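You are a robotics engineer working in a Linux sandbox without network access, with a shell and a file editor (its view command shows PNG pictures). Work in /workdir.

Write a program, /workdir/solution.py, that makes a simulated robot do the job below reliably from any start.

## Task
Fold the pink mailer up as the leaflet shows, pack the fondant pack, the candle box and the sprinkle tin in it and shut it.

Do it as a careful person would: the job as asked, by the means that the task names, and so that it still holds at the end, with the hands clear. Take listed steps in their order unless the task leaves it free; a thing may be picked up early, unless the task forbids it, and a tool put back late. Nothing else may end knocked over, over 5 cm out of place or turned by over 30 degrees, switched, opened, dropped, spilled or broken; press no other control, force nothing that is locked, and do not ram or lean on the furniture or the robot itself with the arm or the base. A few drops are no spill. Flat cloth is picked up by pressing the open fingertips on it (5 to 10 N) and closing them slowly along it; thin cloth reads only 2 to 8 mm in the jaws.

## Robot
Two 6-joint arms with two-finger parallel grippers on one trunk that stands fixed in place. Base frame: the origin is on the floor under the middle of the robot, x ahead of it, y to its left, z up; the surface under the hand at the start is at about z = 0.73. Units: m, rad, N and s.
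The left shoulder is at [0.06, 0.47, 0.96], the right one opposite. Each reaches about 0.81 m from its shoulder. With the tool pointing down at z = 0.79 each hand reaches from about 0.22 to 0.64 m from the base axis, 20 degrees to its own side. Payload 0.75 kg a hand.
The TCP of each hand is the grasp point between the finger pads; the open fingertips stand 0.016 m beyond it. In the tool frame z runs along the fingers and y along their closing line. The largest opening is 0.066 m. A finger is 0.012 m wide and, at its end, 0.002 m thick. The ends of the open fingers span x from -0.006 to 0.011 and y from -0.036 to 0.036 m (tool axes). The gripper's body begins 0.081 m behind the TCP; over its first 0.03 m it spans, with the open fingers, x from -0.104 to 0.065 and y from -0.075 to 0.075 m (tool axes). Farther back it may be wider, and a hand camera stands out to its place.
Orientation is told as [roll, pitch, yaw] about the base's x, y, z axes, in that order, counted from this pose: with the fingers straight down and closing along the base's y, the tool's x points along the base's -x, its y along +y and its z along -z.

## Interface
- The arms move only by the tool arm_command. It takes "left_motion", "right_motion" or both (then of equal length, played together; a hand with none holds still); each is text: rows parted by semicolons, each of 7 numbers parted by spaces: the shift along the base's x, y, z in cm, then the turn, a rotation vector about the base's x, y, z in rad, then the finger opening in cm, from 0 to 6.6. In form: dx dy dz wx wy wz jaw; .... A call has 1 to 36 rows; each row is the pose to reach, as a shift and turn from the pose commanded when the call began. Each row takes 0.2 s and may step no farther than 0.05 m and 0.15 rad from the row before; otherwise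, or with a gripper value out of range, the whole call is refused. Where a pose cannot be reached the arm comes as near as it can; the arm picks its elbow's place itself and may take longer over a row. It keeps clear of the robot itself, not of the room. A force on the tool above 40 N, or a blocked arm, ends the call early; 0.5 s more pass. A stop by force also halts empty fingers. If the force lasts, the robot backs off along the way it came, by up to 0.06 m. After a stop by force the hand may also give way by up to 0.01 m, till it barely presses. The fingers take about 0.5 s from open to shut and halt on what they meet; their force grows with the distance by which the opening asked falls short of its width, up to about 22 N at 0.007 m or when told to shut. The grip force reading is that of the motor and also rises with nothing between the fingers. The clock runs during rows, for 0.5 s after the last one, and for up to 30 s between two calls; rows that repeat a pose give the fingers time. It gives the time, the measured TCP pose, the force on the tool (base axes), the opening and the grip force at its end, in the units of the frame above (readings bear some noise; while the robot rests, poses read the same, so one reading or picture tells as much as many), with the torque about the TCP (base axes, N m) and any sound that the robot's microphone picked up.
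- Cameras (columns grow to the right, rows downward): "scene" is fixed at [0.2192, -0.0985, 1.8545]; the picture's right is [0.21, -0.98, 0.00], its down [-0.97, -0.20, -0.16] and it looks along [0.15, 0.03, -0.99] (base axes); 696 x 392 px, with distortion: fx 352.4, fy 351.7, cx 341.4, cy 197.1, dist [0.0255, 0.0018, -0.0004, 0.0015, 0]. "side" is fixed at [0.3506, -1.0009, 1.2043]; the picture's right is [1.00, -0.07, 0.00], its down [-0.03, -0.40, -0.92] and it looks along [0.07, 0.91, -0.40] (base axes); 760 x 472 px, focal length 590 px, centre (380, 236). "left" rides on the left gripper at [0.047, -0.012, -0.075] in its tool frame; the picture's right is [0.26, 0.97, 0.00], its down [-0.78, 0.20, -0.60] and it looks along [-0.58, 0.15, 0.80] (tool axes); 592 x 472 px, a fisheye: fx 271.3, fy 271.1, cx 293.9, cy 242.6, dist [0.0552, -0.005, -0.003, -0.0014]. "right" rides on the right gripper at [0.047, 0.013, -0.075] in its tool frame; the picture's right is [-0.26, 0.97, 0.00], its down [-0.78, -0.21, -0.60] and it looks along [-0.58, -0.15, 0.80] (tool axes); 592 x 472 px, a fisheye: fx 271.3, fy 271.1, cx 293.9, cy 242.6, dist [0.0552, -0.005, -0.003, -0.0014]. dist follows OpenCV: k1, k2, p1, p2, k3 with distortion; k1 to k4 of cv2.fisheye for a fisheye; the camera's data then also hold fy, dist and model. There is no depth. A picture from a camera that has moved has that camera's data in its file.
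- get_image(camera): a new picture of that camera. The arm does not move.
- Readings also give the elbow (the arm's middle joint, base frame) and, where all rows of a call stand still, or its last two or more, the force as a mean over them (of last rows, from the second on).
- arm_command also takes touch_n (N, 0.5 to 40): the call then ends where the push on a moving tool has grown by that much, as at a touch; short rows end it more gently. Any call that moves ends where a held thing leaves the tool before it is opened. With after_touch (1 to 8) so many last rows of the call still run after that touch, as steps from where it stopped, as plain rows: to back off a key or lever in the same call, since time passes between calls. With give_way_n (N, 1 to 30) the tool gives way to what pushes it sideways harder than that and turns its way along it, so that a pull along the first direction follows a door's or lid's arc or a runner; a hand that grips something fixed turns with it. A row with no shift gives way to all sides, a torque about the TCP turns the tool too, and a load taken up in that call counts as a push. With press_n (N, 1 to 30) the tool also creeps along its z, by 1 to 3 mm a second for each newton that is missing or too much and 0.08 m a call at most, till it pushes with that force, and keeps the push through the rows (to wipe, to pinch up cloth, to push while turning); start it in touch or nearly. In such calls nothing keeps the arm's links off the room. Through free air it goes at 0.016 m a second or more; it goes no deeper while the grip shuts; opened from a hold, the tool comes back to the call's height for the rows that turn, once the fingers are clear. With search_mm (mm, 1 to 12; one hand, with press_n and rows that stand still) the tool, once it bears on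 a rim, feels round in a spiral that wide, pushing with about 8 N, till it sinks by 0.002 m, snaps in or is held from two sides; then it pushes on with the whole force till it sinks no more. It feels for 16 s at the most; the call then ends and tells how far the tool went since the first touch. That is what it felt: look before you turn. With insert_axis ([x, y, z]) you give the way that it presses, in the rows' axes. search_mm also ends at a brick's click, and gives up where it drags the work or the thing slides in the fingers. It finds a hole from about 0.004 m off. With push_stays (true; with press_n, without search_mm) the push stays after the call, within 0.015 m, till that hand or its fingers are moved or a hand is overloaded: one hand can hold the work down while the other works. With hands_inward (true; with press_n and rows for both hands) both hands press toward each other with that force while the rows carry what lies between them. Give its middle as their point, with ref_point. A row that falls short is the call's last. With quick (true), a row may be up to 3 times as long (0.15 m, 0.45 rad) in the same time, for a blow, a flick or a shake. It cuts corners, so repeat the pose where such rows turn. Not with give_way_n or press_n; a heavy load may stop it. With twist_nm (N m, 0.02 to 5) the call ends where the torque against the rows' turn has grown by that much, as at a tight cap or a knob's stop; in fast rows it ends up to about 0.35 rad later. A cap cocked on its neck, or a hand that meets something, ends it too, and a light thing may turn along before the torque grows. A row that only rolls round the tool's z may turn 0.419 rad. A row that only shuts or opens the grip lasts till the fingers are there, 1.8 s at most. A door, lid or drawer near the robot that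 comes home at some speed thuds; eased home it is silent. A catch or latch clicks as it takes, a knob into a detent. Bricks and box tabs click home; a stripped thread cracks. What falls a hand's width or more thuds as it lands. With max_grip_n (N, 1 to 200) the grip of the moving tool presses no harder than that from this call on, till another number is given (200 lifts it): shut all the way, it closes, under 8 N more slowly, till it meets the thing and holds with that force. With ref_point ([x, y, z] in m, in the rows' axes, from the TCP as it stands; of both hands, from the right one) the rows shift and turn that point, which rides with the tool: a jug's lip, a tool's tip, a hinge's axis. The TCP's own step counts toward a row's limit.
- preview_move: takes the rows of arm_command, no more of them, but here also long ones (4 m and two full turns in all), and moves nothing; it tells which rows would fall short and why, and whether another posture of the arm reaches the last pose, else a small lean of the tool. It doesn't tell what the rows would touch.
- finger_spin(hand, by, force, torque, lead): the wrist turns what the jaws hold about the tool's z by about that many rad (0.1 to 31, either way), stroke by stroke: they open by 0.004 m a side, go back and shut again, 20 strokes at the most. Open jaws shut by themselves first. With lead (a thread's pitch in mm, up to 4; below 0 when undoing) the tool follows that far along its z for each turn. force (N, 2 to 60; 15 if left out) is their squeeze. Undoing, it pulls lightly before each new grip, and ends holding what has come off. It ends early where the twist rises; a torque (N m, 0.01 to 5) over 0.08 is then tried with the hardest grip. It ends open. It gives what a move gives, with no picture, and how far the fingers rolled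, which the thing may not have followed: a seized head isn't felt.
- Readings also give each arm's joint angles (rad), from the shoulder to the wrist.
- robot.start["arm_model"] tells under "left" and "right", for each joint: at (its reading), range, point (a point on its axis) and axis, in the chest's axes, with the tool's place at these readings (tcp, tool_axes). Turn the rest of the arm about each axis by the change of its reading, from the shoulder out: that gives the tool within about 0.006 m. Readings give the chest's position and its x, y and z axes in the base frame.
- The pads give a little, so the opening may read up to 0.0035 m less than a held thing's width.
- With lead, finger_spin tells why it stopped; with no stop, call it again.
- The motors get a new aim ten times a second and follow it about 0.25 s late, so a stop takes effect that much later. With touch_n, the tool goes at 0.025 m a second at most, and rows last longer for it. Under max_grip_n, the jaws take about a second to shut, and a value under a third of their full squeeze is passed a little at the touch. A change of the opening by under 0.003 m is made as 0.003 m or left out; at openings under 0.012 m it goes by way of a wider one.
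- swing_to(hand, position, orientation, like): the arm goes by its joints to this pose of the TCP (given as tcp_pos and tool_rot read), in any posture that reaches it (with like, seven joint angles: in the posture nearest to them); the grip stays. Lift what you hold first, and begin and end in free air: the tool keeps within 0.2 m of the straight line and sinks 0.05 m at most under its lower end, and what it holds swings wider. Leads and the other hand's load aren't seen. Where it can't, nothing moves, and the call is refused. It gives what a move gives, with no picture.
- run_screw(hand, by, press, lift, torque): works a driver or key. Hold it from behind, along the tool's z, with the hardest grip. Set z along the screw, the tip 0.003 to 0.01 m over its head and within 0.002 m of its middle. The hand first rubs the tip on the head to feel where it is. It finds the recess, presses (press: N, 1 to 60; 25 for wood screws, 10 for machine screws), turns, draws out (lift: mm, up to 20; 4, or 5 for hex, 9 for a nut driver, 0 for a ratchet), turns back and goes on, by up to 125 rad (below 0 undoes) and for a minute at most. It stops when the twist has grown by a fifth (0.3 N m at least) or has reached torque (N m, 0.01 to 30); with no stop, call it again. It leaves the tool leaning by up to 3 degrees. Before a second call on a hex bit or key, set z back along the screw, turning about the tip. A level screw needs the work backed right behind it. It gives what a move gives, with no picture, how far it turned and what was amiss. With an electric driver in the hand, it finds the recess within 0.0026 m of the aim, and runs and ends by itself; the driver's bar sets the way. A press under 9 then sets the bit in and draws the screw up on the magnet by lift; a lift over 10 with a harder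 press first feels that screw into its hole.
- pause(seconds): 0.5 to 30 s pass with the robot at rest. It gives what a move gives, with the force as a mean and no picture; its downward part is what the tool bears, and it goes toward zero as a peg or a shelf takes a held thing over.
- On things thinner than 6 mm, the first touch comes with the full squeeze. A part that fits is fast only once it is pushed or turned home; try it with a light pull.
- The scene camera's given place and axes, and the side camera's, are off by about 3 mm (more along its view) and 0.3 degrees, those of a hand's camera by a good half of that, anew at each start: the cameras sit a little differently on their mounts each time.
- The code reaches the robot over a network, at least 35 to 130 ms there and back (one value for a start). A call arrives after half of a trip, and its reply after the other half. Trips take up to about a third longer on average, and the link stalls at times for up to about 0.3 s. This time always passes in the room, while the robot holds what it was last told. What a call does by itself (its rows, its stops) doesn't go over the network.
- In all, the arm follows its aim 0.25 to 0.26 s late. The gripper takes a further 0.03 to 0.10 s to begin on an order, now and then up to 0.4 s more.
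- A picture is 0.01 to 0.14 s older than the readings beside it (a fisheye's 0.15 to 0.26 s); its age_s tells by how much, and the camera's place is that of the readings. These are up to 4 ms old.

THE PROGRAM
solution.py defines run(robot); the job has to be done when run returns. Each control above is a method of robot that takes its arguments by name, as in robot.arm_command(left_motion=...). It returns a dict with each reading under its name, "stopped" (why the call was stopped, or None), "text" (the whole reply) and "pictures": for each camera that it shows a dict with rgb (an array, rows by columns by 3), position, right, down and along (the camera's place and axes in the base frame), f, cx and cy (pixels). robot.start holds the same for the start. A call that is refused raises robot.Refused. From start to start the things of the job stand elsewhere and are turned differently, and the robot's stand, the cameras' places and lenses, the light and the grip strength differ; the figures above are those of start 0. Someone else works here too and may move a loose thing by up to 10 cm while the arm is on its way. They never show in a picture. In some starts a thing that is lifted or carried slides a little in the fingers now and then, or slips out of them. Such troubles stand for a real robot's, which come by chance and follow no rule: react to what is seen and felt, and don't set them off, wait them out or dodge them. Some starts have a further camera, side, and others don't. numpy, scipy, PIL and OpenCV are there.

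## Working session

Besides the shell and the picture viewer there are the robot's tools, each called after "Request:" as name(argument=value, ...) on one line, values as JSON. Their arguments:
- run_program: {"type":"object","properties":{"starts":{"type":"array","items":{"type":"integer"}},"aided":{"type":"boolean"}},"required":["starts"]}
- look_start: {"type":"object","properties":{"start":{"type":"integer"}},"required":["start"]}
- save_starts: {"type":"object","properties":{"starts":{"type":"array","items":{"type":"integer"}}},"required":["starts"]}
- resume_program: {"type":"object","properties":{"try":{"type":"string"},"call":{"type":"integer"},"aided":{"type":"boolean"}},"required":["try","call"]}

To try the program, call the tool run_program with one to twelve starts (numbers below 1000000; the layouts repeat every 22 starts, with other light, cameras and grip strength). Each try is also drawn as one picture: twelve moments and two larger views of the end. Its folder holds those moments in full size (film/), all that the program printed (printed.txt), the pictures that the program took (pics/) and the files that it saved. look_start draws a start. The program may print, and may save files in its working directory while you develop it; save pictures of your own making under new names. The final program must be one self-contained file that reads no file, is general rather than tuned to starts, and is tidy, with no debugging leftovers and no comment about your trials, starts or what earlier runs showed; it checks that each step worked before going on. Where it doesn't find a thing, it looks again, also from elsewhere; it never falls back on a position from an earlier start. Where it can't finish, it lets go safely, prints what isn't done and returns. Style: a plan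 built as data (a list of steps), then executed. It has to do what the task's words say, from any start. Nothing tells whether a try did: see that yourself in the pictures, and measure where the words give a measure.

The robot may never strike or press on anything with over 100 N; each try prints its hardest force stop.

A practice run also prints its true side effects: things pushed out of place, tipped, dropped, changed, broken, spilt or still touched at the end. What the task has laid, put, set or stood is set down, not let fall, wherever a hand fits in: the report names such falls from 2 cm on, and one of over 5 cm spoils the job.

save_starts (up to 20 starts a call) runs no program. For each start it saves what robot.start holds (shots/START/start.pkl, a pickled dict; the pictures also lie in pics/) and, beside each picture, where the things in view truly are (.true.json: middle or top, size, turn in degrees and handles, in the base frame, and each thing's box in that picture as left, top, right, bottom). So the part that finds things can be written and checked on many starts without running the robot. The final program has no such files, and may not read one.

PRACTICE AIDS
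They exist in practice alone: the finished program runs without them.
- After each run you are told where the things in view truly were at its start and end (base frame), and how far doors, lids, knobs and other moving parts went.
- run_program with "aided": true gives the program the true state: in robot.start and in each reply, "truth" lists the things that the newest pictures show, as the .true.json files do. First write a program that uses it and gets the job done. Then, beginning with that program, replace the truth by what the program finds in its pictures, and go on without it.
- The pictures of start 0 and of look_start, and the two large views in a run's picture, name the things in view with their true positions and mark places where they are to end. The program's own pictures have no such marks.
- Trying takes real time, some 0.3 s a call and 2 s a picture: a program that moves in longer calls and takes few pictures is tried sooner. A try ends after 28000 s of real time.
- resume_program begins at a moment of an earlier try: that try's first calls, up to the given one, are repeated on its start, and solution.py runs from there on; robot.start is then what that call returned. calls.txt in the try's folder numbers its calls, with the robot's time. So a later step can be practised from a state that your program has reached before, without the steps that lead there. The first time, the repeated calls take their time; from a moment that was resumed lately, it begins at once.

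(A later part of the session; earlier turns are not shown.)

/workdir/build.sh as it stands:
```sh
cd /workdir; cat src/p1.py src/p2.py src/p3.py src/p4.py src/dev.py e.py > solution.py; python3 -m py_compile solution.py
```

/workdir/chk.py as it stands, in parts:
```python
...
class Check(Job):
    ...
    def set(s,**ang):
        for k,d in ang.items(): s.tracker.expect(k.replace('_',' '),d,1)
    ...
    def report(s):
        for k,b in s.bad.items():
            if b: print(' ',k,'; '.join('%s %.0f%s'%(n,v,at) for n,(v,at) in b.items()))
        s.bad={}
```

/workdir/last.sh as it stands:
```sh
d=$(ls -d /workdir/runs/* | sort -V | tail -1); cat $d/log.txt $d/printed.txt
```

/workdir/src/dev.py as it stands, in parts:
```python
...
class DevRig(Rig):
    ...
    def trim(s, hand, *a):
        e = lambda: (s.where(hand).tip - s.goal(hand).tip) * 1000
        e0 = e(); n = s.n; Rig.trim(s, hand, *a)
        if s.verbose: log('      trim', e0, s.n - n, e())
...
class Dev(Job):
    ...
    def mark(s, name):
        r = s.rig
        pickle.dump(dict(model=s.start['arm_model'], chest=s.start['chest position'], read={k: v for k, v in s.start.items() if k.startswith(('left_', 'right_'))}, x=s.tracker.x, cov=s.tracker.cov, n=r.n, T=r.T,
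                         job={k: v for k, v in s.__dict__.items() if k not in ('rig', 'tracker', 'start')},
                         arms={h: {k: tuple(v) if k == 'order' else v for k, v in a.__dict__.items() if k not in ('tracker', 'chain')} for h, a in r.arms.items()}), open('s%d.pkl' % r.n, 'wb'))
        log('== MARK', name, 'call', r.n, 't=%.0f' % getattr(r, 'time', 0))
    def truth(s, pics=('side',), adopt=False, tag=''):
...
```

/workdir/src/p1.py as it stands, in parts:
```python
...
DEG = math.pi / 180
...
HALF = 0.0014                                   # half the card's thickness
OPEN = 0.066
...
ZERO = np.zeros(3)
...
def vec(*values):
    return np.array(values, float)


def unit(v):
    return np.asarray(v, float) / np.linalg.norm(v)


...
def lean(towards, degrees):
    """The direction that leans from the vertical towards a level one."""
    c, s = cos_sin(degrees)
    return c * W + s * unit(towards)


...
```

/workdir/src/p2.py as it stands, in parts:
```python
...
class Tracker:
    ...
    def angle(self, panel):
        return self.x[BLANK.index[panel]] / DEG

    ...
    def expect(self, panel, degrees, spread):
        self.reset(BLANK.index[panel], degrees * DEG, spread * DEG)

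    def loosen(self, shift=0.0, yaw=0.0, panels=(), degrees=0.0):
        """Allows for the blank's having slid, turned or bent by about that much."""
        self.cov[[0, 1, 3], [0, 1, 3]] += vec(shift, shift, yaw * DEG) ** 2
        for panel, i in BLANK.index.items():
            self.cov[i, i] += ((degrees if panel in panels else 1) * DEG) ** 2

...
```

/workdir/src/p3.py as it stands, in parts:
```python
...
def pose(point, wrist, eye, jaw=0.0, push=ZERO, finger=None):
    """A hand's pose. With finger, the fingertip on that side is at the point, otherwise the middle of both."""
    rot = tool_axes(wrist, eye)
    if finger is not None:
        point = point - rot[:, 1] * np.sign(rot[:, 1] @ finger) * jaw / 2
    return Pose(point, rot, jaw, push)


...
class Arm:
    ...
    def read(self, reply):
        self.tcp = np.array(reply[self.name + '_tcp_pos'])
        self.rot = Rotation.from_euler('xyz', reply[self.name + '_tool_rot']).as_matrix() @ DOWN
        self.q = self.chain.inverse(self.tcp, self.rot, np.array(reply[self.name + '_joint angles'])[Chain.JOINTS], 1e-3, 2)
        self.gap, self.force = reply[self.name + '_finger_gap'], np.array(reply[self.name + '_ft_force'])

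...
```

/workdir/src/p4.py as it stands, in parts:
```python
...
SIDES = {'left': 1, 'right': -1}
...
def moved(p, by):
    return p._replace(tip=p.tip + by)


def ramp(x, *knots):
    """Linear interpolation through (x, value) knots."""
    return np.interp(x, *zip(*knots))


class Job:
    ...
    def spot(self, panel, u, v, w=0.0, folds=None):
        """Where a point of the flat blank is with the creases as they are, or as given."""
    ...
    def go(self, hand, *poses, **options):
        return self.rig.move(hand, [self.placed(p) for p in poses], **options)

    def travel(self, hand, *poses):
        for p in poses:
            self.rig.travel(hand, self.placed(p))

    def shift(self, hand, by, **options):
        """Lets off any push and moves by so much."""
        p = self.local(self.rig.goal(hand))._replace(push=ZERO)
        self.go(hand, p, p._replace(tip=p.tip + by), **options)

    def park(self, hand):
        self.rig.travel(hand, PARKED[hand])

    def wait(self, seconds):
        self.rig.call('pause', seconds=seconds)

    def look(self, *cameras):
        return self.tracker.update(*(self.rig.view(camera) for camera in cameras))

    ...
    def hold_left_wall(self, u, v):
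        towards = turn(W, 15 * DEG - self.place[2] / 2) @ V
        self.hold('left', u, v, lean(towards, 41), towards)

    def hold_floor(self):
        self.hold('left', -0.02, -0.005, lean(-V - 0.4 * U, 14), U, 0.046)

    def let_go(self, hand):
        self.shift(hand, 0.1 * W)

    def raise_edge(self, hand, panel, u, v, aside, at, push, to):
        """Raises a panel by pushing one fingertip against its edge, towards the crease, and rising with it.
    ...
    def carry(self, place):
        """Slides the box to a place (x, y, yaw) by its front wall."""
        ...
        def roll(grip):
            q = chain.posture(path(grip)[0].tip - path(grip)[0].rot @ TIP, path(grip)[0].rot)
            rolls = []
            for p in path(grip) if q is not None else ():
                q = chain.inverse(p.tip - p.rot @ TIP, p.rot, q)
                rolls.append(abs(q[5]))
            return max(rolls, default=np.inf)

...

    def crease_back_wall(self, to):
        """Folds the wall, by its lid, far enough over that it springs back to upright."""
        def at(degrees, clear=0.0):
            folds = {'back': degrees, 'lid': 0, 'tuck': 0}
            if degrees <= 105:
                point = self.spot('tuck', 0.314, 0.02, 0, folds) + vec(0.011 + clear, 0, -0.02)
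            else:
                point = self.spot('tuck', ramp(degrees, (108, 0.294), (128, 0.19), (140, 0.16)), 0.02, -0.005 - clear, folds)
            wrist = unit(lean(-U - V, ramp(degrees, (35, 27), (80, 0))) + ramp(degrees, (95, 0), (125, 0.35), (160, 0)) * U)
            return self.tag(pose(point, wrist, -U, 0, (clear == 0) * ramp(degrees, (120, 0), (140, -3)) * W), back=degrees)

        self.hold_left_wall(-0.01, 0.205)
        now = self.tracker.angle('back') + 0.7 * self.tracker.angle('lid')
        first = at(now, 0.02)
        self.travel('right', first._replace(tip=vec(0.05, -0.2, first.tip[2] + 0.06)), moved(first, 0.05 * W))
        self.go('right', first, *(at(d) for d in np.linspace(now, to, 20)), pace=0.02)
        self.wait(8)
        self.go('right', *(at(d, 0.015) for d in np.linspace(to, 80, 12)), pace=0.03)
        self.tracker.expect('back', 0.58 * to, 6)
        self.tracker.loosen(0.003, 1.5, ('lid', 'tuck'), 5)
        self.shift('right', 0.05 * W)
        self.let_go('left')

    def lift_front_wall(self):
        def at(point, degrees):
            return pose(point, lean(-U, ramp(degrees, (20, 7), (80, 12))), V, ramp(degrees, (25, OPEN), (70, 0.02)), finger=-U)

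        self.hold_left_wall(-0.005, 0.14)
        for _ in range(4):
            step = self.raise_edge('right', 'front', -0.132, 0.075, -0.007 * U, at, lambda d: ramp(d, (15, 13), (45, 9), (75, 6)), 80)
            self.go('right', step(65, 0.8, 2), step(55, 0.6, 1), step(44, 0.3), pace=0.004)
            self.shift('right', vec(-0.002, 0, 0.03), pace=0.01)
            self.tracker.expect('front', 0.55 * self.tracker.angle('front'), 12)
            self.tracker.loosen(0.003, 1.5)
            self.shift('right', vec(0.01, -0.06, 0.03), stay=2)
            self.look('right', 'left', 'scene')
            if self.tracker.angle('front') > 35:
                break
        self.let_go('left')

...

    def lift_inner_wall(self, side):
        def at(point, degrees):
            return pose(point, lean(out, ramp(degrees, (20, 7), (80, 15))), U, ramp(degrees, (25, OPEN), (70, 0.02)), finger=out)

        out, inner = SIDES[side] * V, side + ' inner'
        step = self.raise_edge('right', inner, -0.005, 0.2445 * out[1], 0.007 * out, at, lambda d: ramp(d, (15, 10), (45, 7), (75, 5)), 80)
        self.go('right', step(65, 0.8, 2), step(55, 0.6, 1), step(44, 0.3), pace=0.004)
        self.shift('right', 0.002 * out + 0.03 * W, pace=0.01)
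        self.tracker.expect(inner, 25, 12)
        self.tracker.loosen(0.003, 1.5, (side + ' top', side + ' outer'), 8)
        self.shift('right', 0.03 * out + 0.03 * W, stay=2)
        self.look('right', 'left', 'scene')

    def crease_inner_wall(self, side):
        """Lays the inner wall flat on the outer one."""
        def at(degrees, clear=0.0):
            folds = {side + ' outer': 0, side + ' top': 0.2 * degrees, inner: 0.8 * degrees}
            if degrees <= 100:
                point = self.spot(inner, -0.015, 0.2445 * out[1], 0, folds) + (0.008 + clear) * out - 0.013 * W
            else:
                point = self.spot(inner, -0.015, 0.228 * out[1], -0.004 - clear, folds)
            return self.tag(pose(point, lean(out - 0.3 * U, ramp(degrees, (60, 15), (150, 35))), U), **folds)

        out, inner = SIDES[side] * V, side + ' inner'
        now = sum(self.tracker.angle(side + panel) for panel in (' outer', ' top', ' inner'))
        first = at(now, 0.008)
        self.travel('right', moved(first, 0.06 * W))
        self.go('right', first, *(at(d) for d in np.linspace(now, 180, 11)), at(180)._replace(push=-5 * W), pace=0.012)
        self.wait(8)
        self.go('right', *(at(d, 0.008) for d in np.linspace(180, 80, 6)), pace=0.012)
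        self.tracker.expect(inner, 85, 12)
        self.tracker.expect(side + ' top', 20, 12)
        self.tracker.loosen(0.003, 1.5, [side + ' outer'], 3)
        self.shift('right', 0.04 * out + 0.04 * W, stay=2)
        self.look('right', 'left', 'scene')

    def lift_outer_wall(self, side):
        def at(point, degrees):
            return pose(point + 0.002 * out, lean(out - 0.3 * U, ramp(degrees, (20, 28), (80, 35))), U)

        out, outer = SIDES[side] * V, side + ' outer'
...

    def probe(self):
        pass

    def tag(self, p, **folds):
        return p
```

View /workdir/v/a.png

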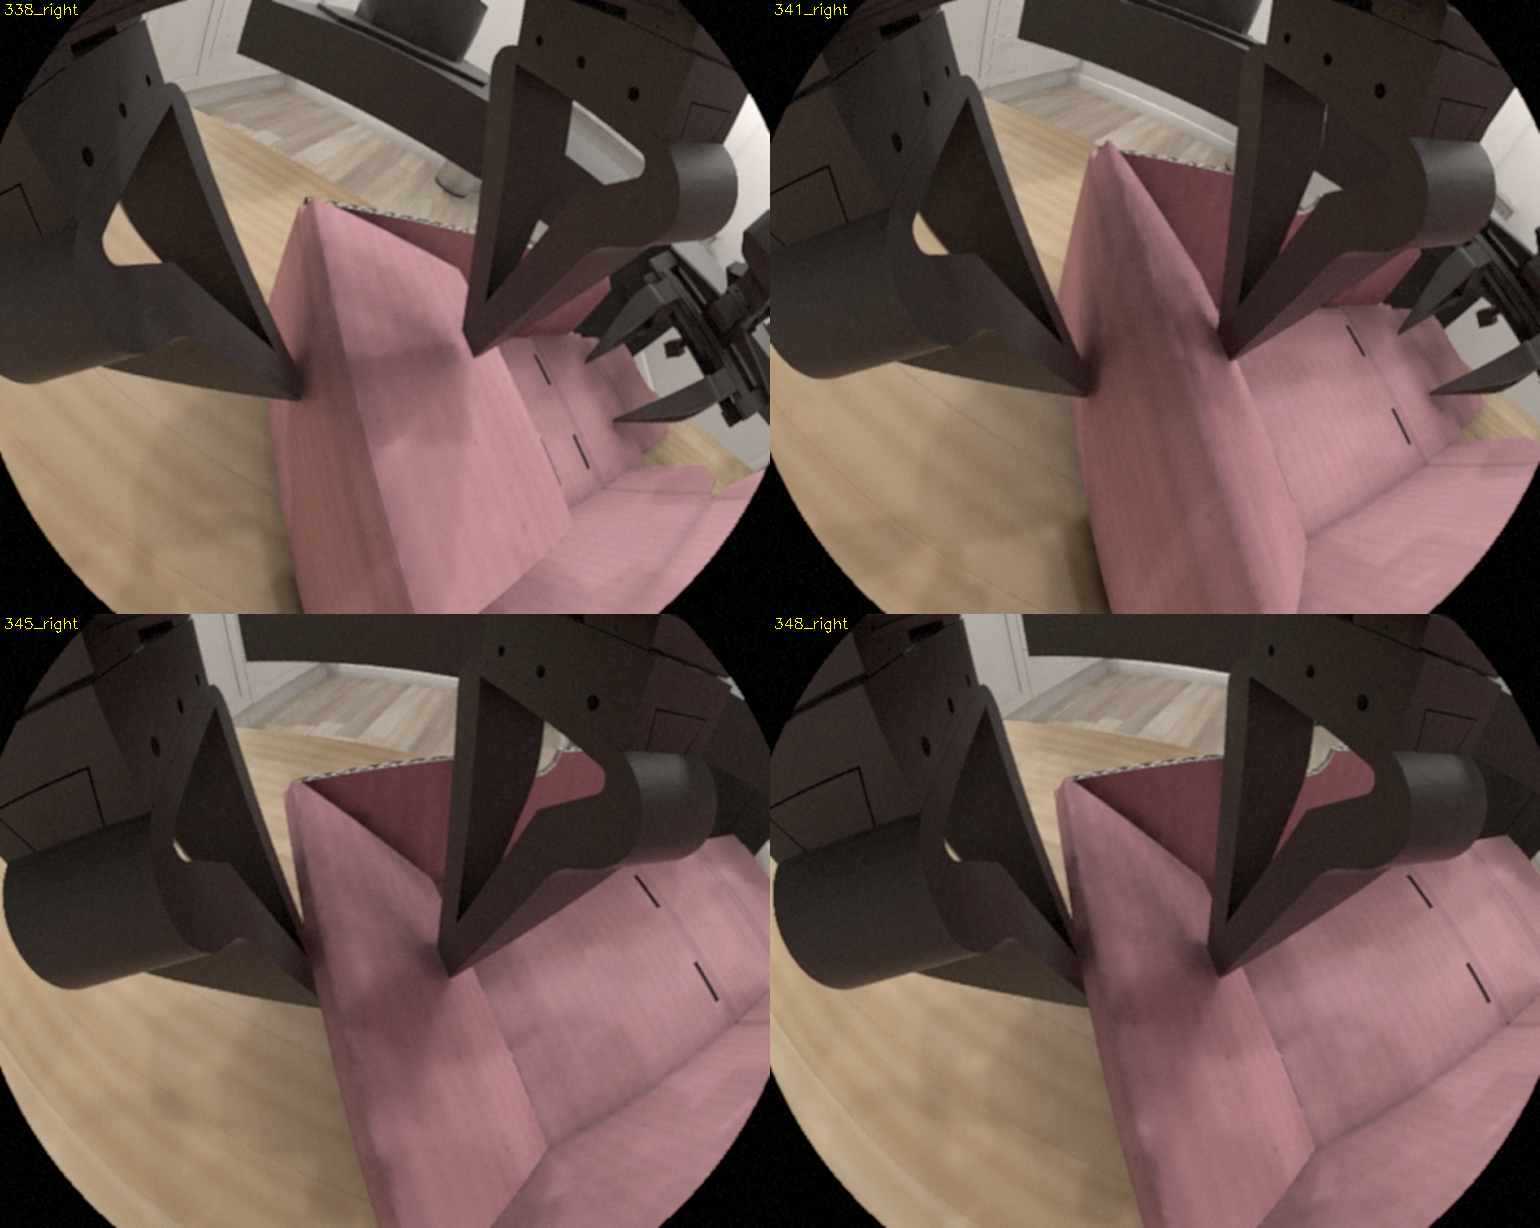

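```bash
cd /workdir && sh last.sh | head -24
python3 - <<'EOF'
import re
s=open('/workdir/src/p4.py').read()
old=s[s.index("    def crease_back_wall(self, to):"):s.index("    def lift_front_wall(self):")]
new='''    def behind_lid(self, degrees, clear=0.0):
        """The pose that pushes the back wall to an angle: hooked behind the tuck flap's edge, later on top of the lid."""
        folds = {'back': degrees, 'lid': 0, 'tuck': 0}
        if degrees <= 105:
            point = self.spot('tuck', 0.314, 0.02, 0, folds) + vec(0.011 + clear, 0, -0.02)
        else:
            point = self.spot('tuck', ramp(degrees, (108, 0.294), (128, 0.19), (140, 0.16)), 0.02, -0.005 - clear, folds)
        wrist = unit(lean(-U - V, ramp(degrees, (35, 27), (80, 0))) + ramp(degrees, (95, 0), (125, 0.35), (160, 0)) * U)
        return self.tag(pose(point, wrist, -U, 0, (clear == 0) * ramp(degrees, (120, 0), (140, -3)) * W), back=degrees)

    def push_back_wall(self, to, dwell):
        now = self.tracker.angle('back') + 0.7 * self.tracker.angle('lid')
        first = self.behind_lid(now, 0.02)
        self.travel('right', moved(first, 0.05 * W))
        self.go('right', first, *(self.behind_lid(d) for d in np.arange(to, now, -6)[::-1]), pace=0.02)
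        self.wait(dwell)
        self.go('right', *(self.behind_lid(d, 0.015) for d in np.arange(to, 75, -6)), pace=0.03)
        self.tracker.expect('back', 81, 6)
        self.tracker.loosen(0.003, 1.5, ('lid', 'tuck'), 5)
        self.shift('right', 0.05 * W)

    def crease_back_wall(self, to):
        """Folds the wall, by its lid, far enough over that it springs back to upright."""
        self.hold_left_wall(-0.01, 0.205)
        self.push_back_wall(to, 8)
        self.let_go('left')

'''
s=s.replace(old,new)
open('/workdir/src/p4.py','w').write(s)
EOF
cat > c1.py <<'EOF'
from chk import *
j=Check(.395,-.279,36,back=61,front=84,right_back_ear=90,right_front_ear=93,right_outer=52,right_top=12,right_inner=93)
j.hold_left_wall(-.005,.14); j.push_back_wall(102,1); j.report()
EOF
python3 c1.py
```

```text
   look left 253/289  back 25/24
   TRUE@wait (0.364 -0.274 0)  back=138 lid=7 lbe=-6
   TRUE (0.365 -0.274 0)  
   look right 186/208  front -0/0 back 78/78
   look scene+right 496/523  front 0/0 back 75/74
   TRUE (0.400 -0.270 1)  back=74
   look left 268/294  front 0/0 back 75/74
   look right 150/193  front 0/0 back 75/74
   look right 126/173  front 0/0 back 75/74
   look right 34/117  front 75/3 back 75/74
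   TRUE@wait (0.408 -0.270 2)  back=74
   look right+left+scene 591/664  front 3/3 back 74/74
   look right 148/185  front 3/3 back 74/74
   look right 130/167  front 3/3 back 74/74
   look right 107/112  front 73/72 back 74/74
   TRUE@wait (0.417 -0.268 3)  front=74 back=74
   look right+left+scene 579/642  front 41/41 back 74/74
   TRUE (0.417 -0.268 3)  front=41 back=74
   look left 283/293  front 41/41 back 74/74
   look right 55/58  front 41/41 back 74/74
   TRUE@wait (0.418 -0.270 3)  front=143 back=74 lfe=-13 rfe=-13
   look scene+right+left 690/714  front 84/84 back 74/74
   TRUE (0.418 -0.270 3)  front=84 back=74
== MARK front creased call 184 t=334Traceback (most recent call last):
  File "/workdir/c1.py", line 3, in <module>
    j.hold_left_wall(-.005,.14); j.push_back_wall(102,1); j.report()
                                 ~~~~~~~~~~~~~~~~^^^^^^^
  File "p4", line 210, in push_back_wall
  File "p4", line 58, in travel
    if m.min()<.1: note('LIMIT%d'%m.argmin(),m.min()/DEG)
        ^^^^^^^^^^^^^^^^^^^^^^^^^^^^^^^^^^^^^
  File "p3", line 209, in travel
chk.Failed: the right arm cannot reach [ 0.56 -0.14  0.98]
```

```bash
cd /workdir && cp src/p4.py src/p4_old1.txt && python3 - <<'EOF'
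s=open('/workdir/src/p4.py').read()
old=s[s.index("    def lift_inner_wall(self, side):"):s.index("    def probe(self):")]
new='''    def lift_inner_wall(self, side):
        def at(point, degrees):
            return pose(point, lean(out, ramp(degrees, (20, 7), (80, 15))), U, ramp(degrees, (25, OPEN), (70, 0.02)), finger=out)

        out, inner = SIDES[side] * V, side + ' inner'
        step = self.raise_edge('right', inner, -0.005, 0.2445 * out[1], 0.007 * out, at, lambda d: ramp(d, (15, 10), (45, 7), (75, 5)), 50)
        self.go('right', step(40, 0.7, 1), step(30, 0.3), pace=0.004)
        self.shift('right', 0.002 * out + 0.03 * W, pace=0.01)
        self.tracker.expect(inner, 22, 10)
        self.tracker.loosen(0.003, 1.5, (side + ' top', side + ' outer'), 5)
        self.shift('right', 0.03 * out + 0.03 * W, stay=2)
        self.look('right', 'left', 'scene')

    def raise_outer_wall(self, side):
        """Gets under the lifted edge and swings the whole flap up."""
        def at(degrees, clear=0.0):
            folds = {outer: degrees, inner: bent + 8 * (clear == 0)}
            slope = max(degrees + top + bent, 65)
            point = self.spot(inner, -0.01, 0.2445 * out[1], -HALF, folds) - 0.016 * lean(out, 90 - slope) + (0.002 + clear) * out
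            point[2] = max(point[2], 0.005)
            return self.tag(pose(point, lean(out - 0.3 * U, ramp(degrees, (20, 44), (60, 30))), U), **folds)

        out, outer, inner = SIDES[side] * V, side + ' outer', side + ' inner'
        now, top, bent = (self.tracker.angle(side + panel) for panel in (' outer', ' top', ' inner'))
        first = at(now, 0.015)
        self.travel('right', moved(first, 0.05 * W))
        self.look('right')
        self.go('right', first, free=True, stay=1)
        self.go('right', *(at(d) for d in np.linspace(now, 88, 10)), pace=0.01)
        self.wait(6)
        self.go('right', *(at(d, 0.008) for d in np.linspace(88, 45, 5)), pace=0.015)
        self.tracker.expect(outer, 48, 10)
        self.tracker.loosen(0.003, 1.5, (side + ' top', inner), 8)
        self.shift('right', 0.04 * out, stay=2)
        self.look('right', 'left', 'scene')

    def roll_wall_over(self, side):
        """Bends the wall's top over with one finger, then takes the ridge between both and squeezes the inner wall down."""
        def on_top(angles, push=ZERO, clear=0.0):
            folds = dict(zip((outer, top, inner), angles))
            point = self.spot(inner, -0.01, 0.185 * out[1], -HALF - 0.002 - clear, folds)
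            return self.tag(pose(point, lean(out, 30), U, 0.04, push, -out), **folds)

        def astride(depth, tilt, jaw, push, bend):
            point = vec(-0.01, 0.094 * out[1], 0.076 - depth)
            return self.tag(pose(point, lean(out, tilt), U, jaw, push, out), **{outer: 90, top: 85, inner: bend})

        out, outer, top, inner = SIDES[side] * V, side + ' outer', side + ' top', side + ' inner'
        now = vec(*(self.tracker.angle(panel) for panel in (outer, top, inner)))
        first = on_top(now, clear=0.02)
        self.travel('right', moved(first, 0.02 * out))
        self.look('right')
        self.go('right', first, free=True, stay=1)
        self.rig.trim('right')
        self.go('right', *(on_top((d, now[1] + 5, now[2] + 5), -1.5 * out) for d in np.linspace(now[0], 91, 6)), pace=0.006)
        self.probe()
        self.go('right', on_top((91, 20, 42), -5 * out - 4 * W), on_top((91, 45, 45), -5 * out - 7 * W), pace=0.002, stay=1)
        self.probe()
        self.go('right', on_top((91, 75, 45), -4 * out - 9 * W), pace=0.002, stay=3)
        self.probe()
        self.go('right', astride(0.03, 25, 0.04, -out - 4 * W, 40), pace=0.003, stay=1)
        self.probe()
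        self.go('right', astride(0.05, 12, 0.034, -out - 2 * W, 60), pace=0.004, stay=1)
        self.probe()
        self.let_go('left')
        pinch = pose(vec(-0.01, 0.09 * out[1], 0.028), W, U)
        self.go('right', pinch._replace(jaw=0.02), pinch, stay=3)
        self.probe()
        self.go('right', pinch._replace(push=-10 * W), stay=3)
        self.probe()
        self.go('right', pinch, pinch._replace(jaw=0.03), stay=3)
        self.probe()
        self.shift('right', 0.08 * W, stay=1)

'''
s=s.replace(old,new)
open('/workdir/src/p4.py','w').write(s)
EOF
cat > c1.py <<'EOF'
from chk import *
j=Check(.395,-.279,10,back=58,front=70,right_back_ear=90,right_front_ear=93)
j.hold_left_wall(-.005,.14); j.push_back_wall(102,1); j.report()
for c,side in (((.395,-.279,36),'right'),((.315,-.115,203),'left')):
    j=Check(*c,back=80,front=84); print(c)
    j.set(**{side+'_'+k:v for k,v in dict(back_ear=90,front_ear=90,top=2,inner=22).items()})
    try:
        if side=='right': j.hold_left_wall(0,.14)
        else:
            j.set(right_outer=90,right_top=90,right_inner=90,right_back_ear=90,right_front_ear=90); j.hold_floor()
        j.raise_outer_wall(side); j.roll_wall_over(side)
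    except Failed as e: print(e)
    j.report()
EOF
python3 c1.py
```

```text
Traceback (most recent call last):
  File "/workdir/c1.py", line 3, in <module>
    j.hold_left_wall(-.005,.14); j.push_back_wall(102,1); j.report()
                                 ~~~~~~~~~~~~~~~~^^^^^^^
  File "p4", line 210, in push_back_wall
  File "p4", line 58, in travel
    if m.min()<.1: note('LIMIT%d'%m.argmin(),m.min()/DEG)
        ^^^^^^^^^^^^^^^^^^^^^^^^^^^^^^^^^^^^^
  File "p3", line 209, in travel
chk.Failed: the right arm cannot reach [ 0.61 -0.22  0.98]
```

```bash
cd /workdir && python3 - <<'EOF'
s=open('/workdir/src/p4.py').read()
old=s[s.index("    def behind_lid(self"):s.index("    def lift_front_wall(self):")]
o=open('/workdir/src/p4_old1.txt').read()
new=o[o.index("    def crease_back_wall(self, to):"):o.index("    def lift_front_wall(self):")]+'''    def square_back_wall(self):
        """Pushes the wall upright from behind the lid's wing."""
        def at(degrees, clear=0.0):
            point = self.spot('right wing', 0.198, -0.13, -0.008 - clear, {'back': degrees})
            return self.tag(pose(point, lean(-V, 50), -U), back=degrees)

        now = self.tracker.angle('back')
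        first = at(now, 0.012)
        self.travel('right', moved(first, -0.05 * V))
        self.go('right', first, *(at(d) for d in np.linspace(now, 98, 6)), pace=0.012, stay=2)
        self.wait(1)
        self.go('right', at(88, 0.005), at(76, 0.012), moved(at(76, 0.012), -0.05 * V), pace=0.012, stay=2)
        self.tracker.expect('back', 80, 6)
        self.tracker.loosen(0.003, 1.5, ('lid', 'right wing'), 5)
        self.look('right', 'left')

'''
s=s.replace(old,new)
open('/workdir/src/p4.py','w').write(s)
EOF
sed -i 's/j.push_back_wall(102,1)/j.square_back_wall()/' c1.py; python3 c1.py
```

```text
  square_back_wall:212 r right wing/tip -1 @58
  square_back_wall:214 r right wing/tip -1 @88
(0.395, -0.279, 36)
  roll_wall_over:339 r right inner/finger 1 @48
  roll_wall_over:345 r right front ear/tip 3 @90
  roll_wall_over:347 r right front ear/tip 2 @90; right outer/finger 6 @90
  roll_wall_over:351 r right front ear/tip -1; right outer/tip -1; right inner/finger -1; right outer/finger 6; right inner/tip -0; right top/finger -0
  roll_wall_over:353 r right front ear/tip -1; right outer/tip -1; right top/finger -0; right inner/finger -1
  roll_wall_over:355 r right front ear/tip -1; right outer/tip -1; right top/finger -0; right inner/finger -1
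  roll_wall_over:357 r right inner/finger -1; right inner/tip -1
(0.315, -0.115, 203)
  hold:84 l LIMIT1 5
  hold:85 l LIMIT1 4; front/rail 6; right outer/rail 5; right top/rail 5; right inner/rail 6
  roll_wall_over:339 r left inner/finger 1 @48
  roll_wall_over:345 r hands finger-rail 14 @90; left front ear/tip 3 @90
  roll_wall_over:347 r hands finger-rail 10 @90; left front ear/tip 2 @90; hands rail-rail 4 @90; left outer/finger 6 @90
  roll_wall_over:349 l LIMIT1 4; hands rail-rail 2; front/rail 6; right outer/rail 5; right top/rail 5; right inner/rail 6; hands finger-rail 1
  roll_wall_over:351 r hands rail-tip 3; left front ear/tip -1; left outer/tip -1; left inner/finger -1; hands rail-finger 2; forearm 14; left inner/tip -0; left top/finger -0
  roll_wall_over:353 r hands rail-finger 2; forearm 14; left front ear/tip -1; left outer/tip -1; left top/finger -0; left inner/finger -1
  roll_wall_over:355 r hands rail-finger 2; forearm 14; left front ear/tip -1; left outer/tip -1; left top/finger -0; left inner/finger -1
  roll_wall_over:357 r hands rail-finger 0; forearm 14; left inner/finger -1; left inner/tip -1; hands rail-rail 2
```

```bash
cd /workdir && cat > e.py <<'EOF'
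STATE = '040_start4/s220.pkl'
def script(j):
    j.rig.verbose = False; j.watch = ()
    j.square_back_wall(); j.truth(('side', 'scene'), adopt=True)
    j.let_go('left'); j.park('left'); j.carry(vec(.405, -.27, 37 * DEG)); j.truth(('side', 'scene'), adopt=True); j.hold_left_wall(-.005, .14); j.mark('turned')
    for k in range(3):
        j.lift_inner_wall('right'); j.truth(adopt=True)
        if sum(j.tracker.angle('right ' + p) for p in ('outer', 'top', 'inner')) > 14: break
    j.mark('inner lifted')
    j.raise_outer_wall('right'); j.truth(adopt=True); j.mark('outer raised')
    j.roll_wall_over('right'); j.truth(); j.mark('rolled')
EOF
sh build.sh
```

```text
(no output)
```

Request:
resume_program(try="040_start4", call=220, aided=true)

```text
start 4: the program ran to its end; ended at 560 s after 99 calls; force stops 1, the hardest at 51 N; side effects: kit box right inner is still touched; picture: runs/041_start4/film.png
truly, at the start (base frame, m): pink mailer middle [0.371, -0.265, 0.731], turned -89.0 degrees; fondant pack middle [0.588, 0.151, 0.746], turned 8.0 degrees; pink mailer inside top [0.375, -0.265, 0.733], turned -89.0 degrees; candle box middle [0.568, 0.239, 0.746], turned 17.0 degrees; sprinkle tin middle [0.609, 0.063, 0.746], turned 13.0 degrees; pink mailer back wall middle [0.467, -0.263, 0.731], turned to 0.0 degrees (shut 90.0, open 0.0); pink mailer left outer wall middle [0.369, -0.135, 0.731], turned to -0.0 degrees (shut 90.0, open 0.0); pink mailer left back ear middle [0.463, -0.147, 0.731], turned to 0.0 degrees (shut 90.0, open 0.0); pink mailer left wall top middle [0.368, -0.095, 0.731], turned to 0.0 degrees (shut 90.0, open 0.0); pink mailer front wall middle [0.276, -0.267, 0.731], turned to -0.0 degrees (shut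 90.0, open 0.0); pink mailer left front ear middle [0.275, -0.151, 0.731], turned to -0.0 degrees (shut 90.0, open 0.0); pink mailer left inner wall middle [0.367, -0.056, 0.731], turned to 0.0 degrees (shut 90.0, open 0.0); pink mailer lid middle [0.561, -0.261, 0.731], turned to 0.0 degrees (shut 90.0, open 0.0); pink mailer left lid wing middle [0.558, -0.152, 0.731], turned to 0.0 degrees (shut 90.0, open 0.0); pink mailer right back ear middle [0.468, -0.379, 0.731], turned to 0.0 degrees (shut 90.0, open 0.0); pink mailer right outer wall middle [0.374, -0.395, 0.731], turned to 0.0 degrees (shut 90.0, open 0.0)
truly, at the end (base frame, m): pink mailer middle [0.393, -0.28, 0.731], turned -54.0 degrees; fondant pack middle [0.588, 0.151, 0.746], turned 8.0 degrees; pink mailer inside top [0.396, -0.277, 0.733], turned -54.0 degrees; candle box middle [0.568, 0.239, 0.746], turned 17.0 degrees; sprinkle tin middle [0.609, 0.063, 0.746], turned 13.0 degrees; pink mailer right wall top middle [0.444, -0.35, 0.806], turned to 61.9 degrees (shut 90.0, open 0.0); pink mailer left outer wall middle [0.316, -0.174, 0.731], turned to -0.0 degrees (shut 90.0, open 0.0); pink mailer left wall top middle [0.293, -0.142, 0.732], turned to 0.7 degrees (shut 90.0, open 0.0); pink mailer right inner wall middle [0.421, -0.319, 0.801], turned to 35.8 degrees (shut 90.0, open 0.0); pink mailer right outer wall middle [0.446, -0.354, 0.768], turned to 92.1 degrees (shut 90.0, open 0.0); pink mailer right front ear middle [0.407, -0.366, 0.769], turned to 114.4 degrees (shut 90.0, open 0.0); pink mailer left inner wall middle [0.27, -0.11, 0.732], turned to 0.1 degrees (shut 90.0, open 0.0); pink mailer left front ear middle [0.273, -0.222, 0.766], turned to -1.0 degrees (shut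 90.0, open 0.0); pink mailer right back ear middle [0.476, -0.323, 0.772], turned to 102.2 degrees (shut 90.0, open 0.0); pink mailer left back ear middle [0.38, -0.145, 0.765], turned to -0.8 degrees (shut 90.0, open 0.0); pink mailer front wall middle [0.342, -0.316, 0.768], turned to 84.1 degrees (shut 90.0, open 0.0)
truly, parts that move: pink mailer back wall turns from 90 (shut) to 0 (open) degrees: 0 at the start, 0 to 138.3 on the way, 75.2 at the end; pink mailer left outer wall turns from 90 (shut) to 0 (open) degrees: -0 at the start, -0.4 to 1.8 on the way, -0 at the end; pink mailer left back ear turns from 90 (shut) to 0 (open) degrees: 0 at the start, -5.5 to 0.2 on the way, -0.8 at the end; pink mailer left wall top turns from 90 (shut) to 0 (open) degrees: 0 at the start, -0.3 to 0.7 on the way, 0.7 at the end; pink mailer front wall turns from 90 (shut) to 0 (open) degrees: -0 at the start, -0 to 142.6 on the way, 84.1 at the end; pink mailer left front ear turns from 90 (shut) to 0 (open) degrees: -0 at the start, -12.9 to 0.7 on the way, -1 at the end; pink mailer left inner wall turns from 90 (shut) to 0 (open) degrees: 0 at the start, 0 to 0.3 on the way, 0.1 at the end; pink mailer lid turns from 90 (shut) to 0 (open) degrees: 0 at the start, -1 to 8.4 on the way, 0.7 at the end
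```

```bash
cd /workdir; sh last.sh
```

```text
   TRUE@wait (0.406 -0.270 10)  rfe=93 rbe=89 rw=9
   TRUE (0.406 -0.270 10)  front=70 back=79 rbe=89
   TRUE (0.392 -0.277 36)  front=84 back=75 rfe=93 rbe=89
== MARK turned call 247 t=452
   look right 81/116  ro 1/8 rt -1/13 ri 50/31
   TRUE@wait (0.392 -0.279 36)  rfe=93 rbe=89 ro=9 rt=13 ri=30
   look right+left+scene 603/649  rt -4/2
   TRUE (0.392 -0.279 36)  front=84 ri=13
   look right 69/115  ro 0/11 rt 1/13 ri 52/30
   TRUE@wait (0.392 -0.279 36) tilt 1 rfe=93 rbe=89 ro=11 rt=12 ri=29
   TRUE (0.392 -0.279 36)  front=84 ri=13
== MARK inner lifted call 291 t=521
   TRUE@wait (0.392 -0.279 36)  rfe=93 rbe=89 ro=82 rt=10 ri=24
   TRUE (0.392 -0.279 36)  front=84 back=75 ro=44 ri=15
== MARK outer raised call 303 t=543
   look right 31/55  
   TRUE@probe (0.392 -0.280 36)  rfe=93 rbe=91 ro=91 rt=5 ri=15
    r [ -10. -107.   84.] err [-0.3 -2.3  0.4] F [ 8. -9. -3.] gap 40
   TRUE@probe (0.392 -0.280 36)  front=84 rfe=125 rbe=104 ro=93 rt=63 ri=32
    r [-12. -86.  68.] err [-1.8  5.8 -4.2] F [ 3. -4.  9.] gap 40
   TRUE@probe (0.392 -0.280 36)  front=84 rfe=130 rbe=105 ro=93 rt=61 ri=40
    r [-12. -85.  66.] err [-1.6  5.4  2.6] F [-1. -6. 20.] gap 41
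   TRUE@probe (0.392 -0.280 36)  front=84 rfe=129 rbe=105 ro=93 rt=61 ri=40
    r [-12. -86.  67.] err [ -1.5 -10.4  12.8] F [-2. -7. 17.] gap 41
FAILED the right arm stopped short (stopped in row 5 (right hand): the force on the tool passed its limit at 51 N (the readings are from after the stop); the commanded pose is now the measured one) ['    return self.rig.move(hand, [self.placed(p) for p in poses], **options)', '  File "solution.py", line 630, in move']
```

```bash
cd /workdir
python3 - <<'EOF'
import pickle,numpy as np
s=pickle.load(open('/workdir/shots/0/start.pkl','rb'))
m=s['arm_model']['left']
for k in ('at','range','axis','point'): print(k,np.round(m[k],3).tolist())
EOF
I=-3: python3 mont.py right,side 3 0.9
```

```text
at [1.092, 0.532, 0.0, 0.86, 0.001, 1.774, 1.086]
range [[-3.054, 3.054], [-1.815, 1.222], [0.0, 0.0], [0.035, 3.107], [-3.054, 3.054], [-1.833, 2.199], [-3.054, 3.054]]
axis [[0.0, 0.0, -1.0], [0.888, 0.461, 0.0], [0.0, 0.0, 0.0], [0.888, 0.461, 0.0], [-0.453, 0.873, -0.178], [0.888, 0.46, -0.001], [0.012, -0.021, 1.0]]
point [[0.06, 0.47, -0.048], [0.06, 0.47, 0.0], [0.06, 0.47, 0.0], [0.154, 0.289, 0.228], [0.244, 0.115, 0.264], [0.29, 0.027, 0.282], [0.288, 0.03, 0.177]]
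/workdir/runs/041_start4 (425, 1599, 3)
```

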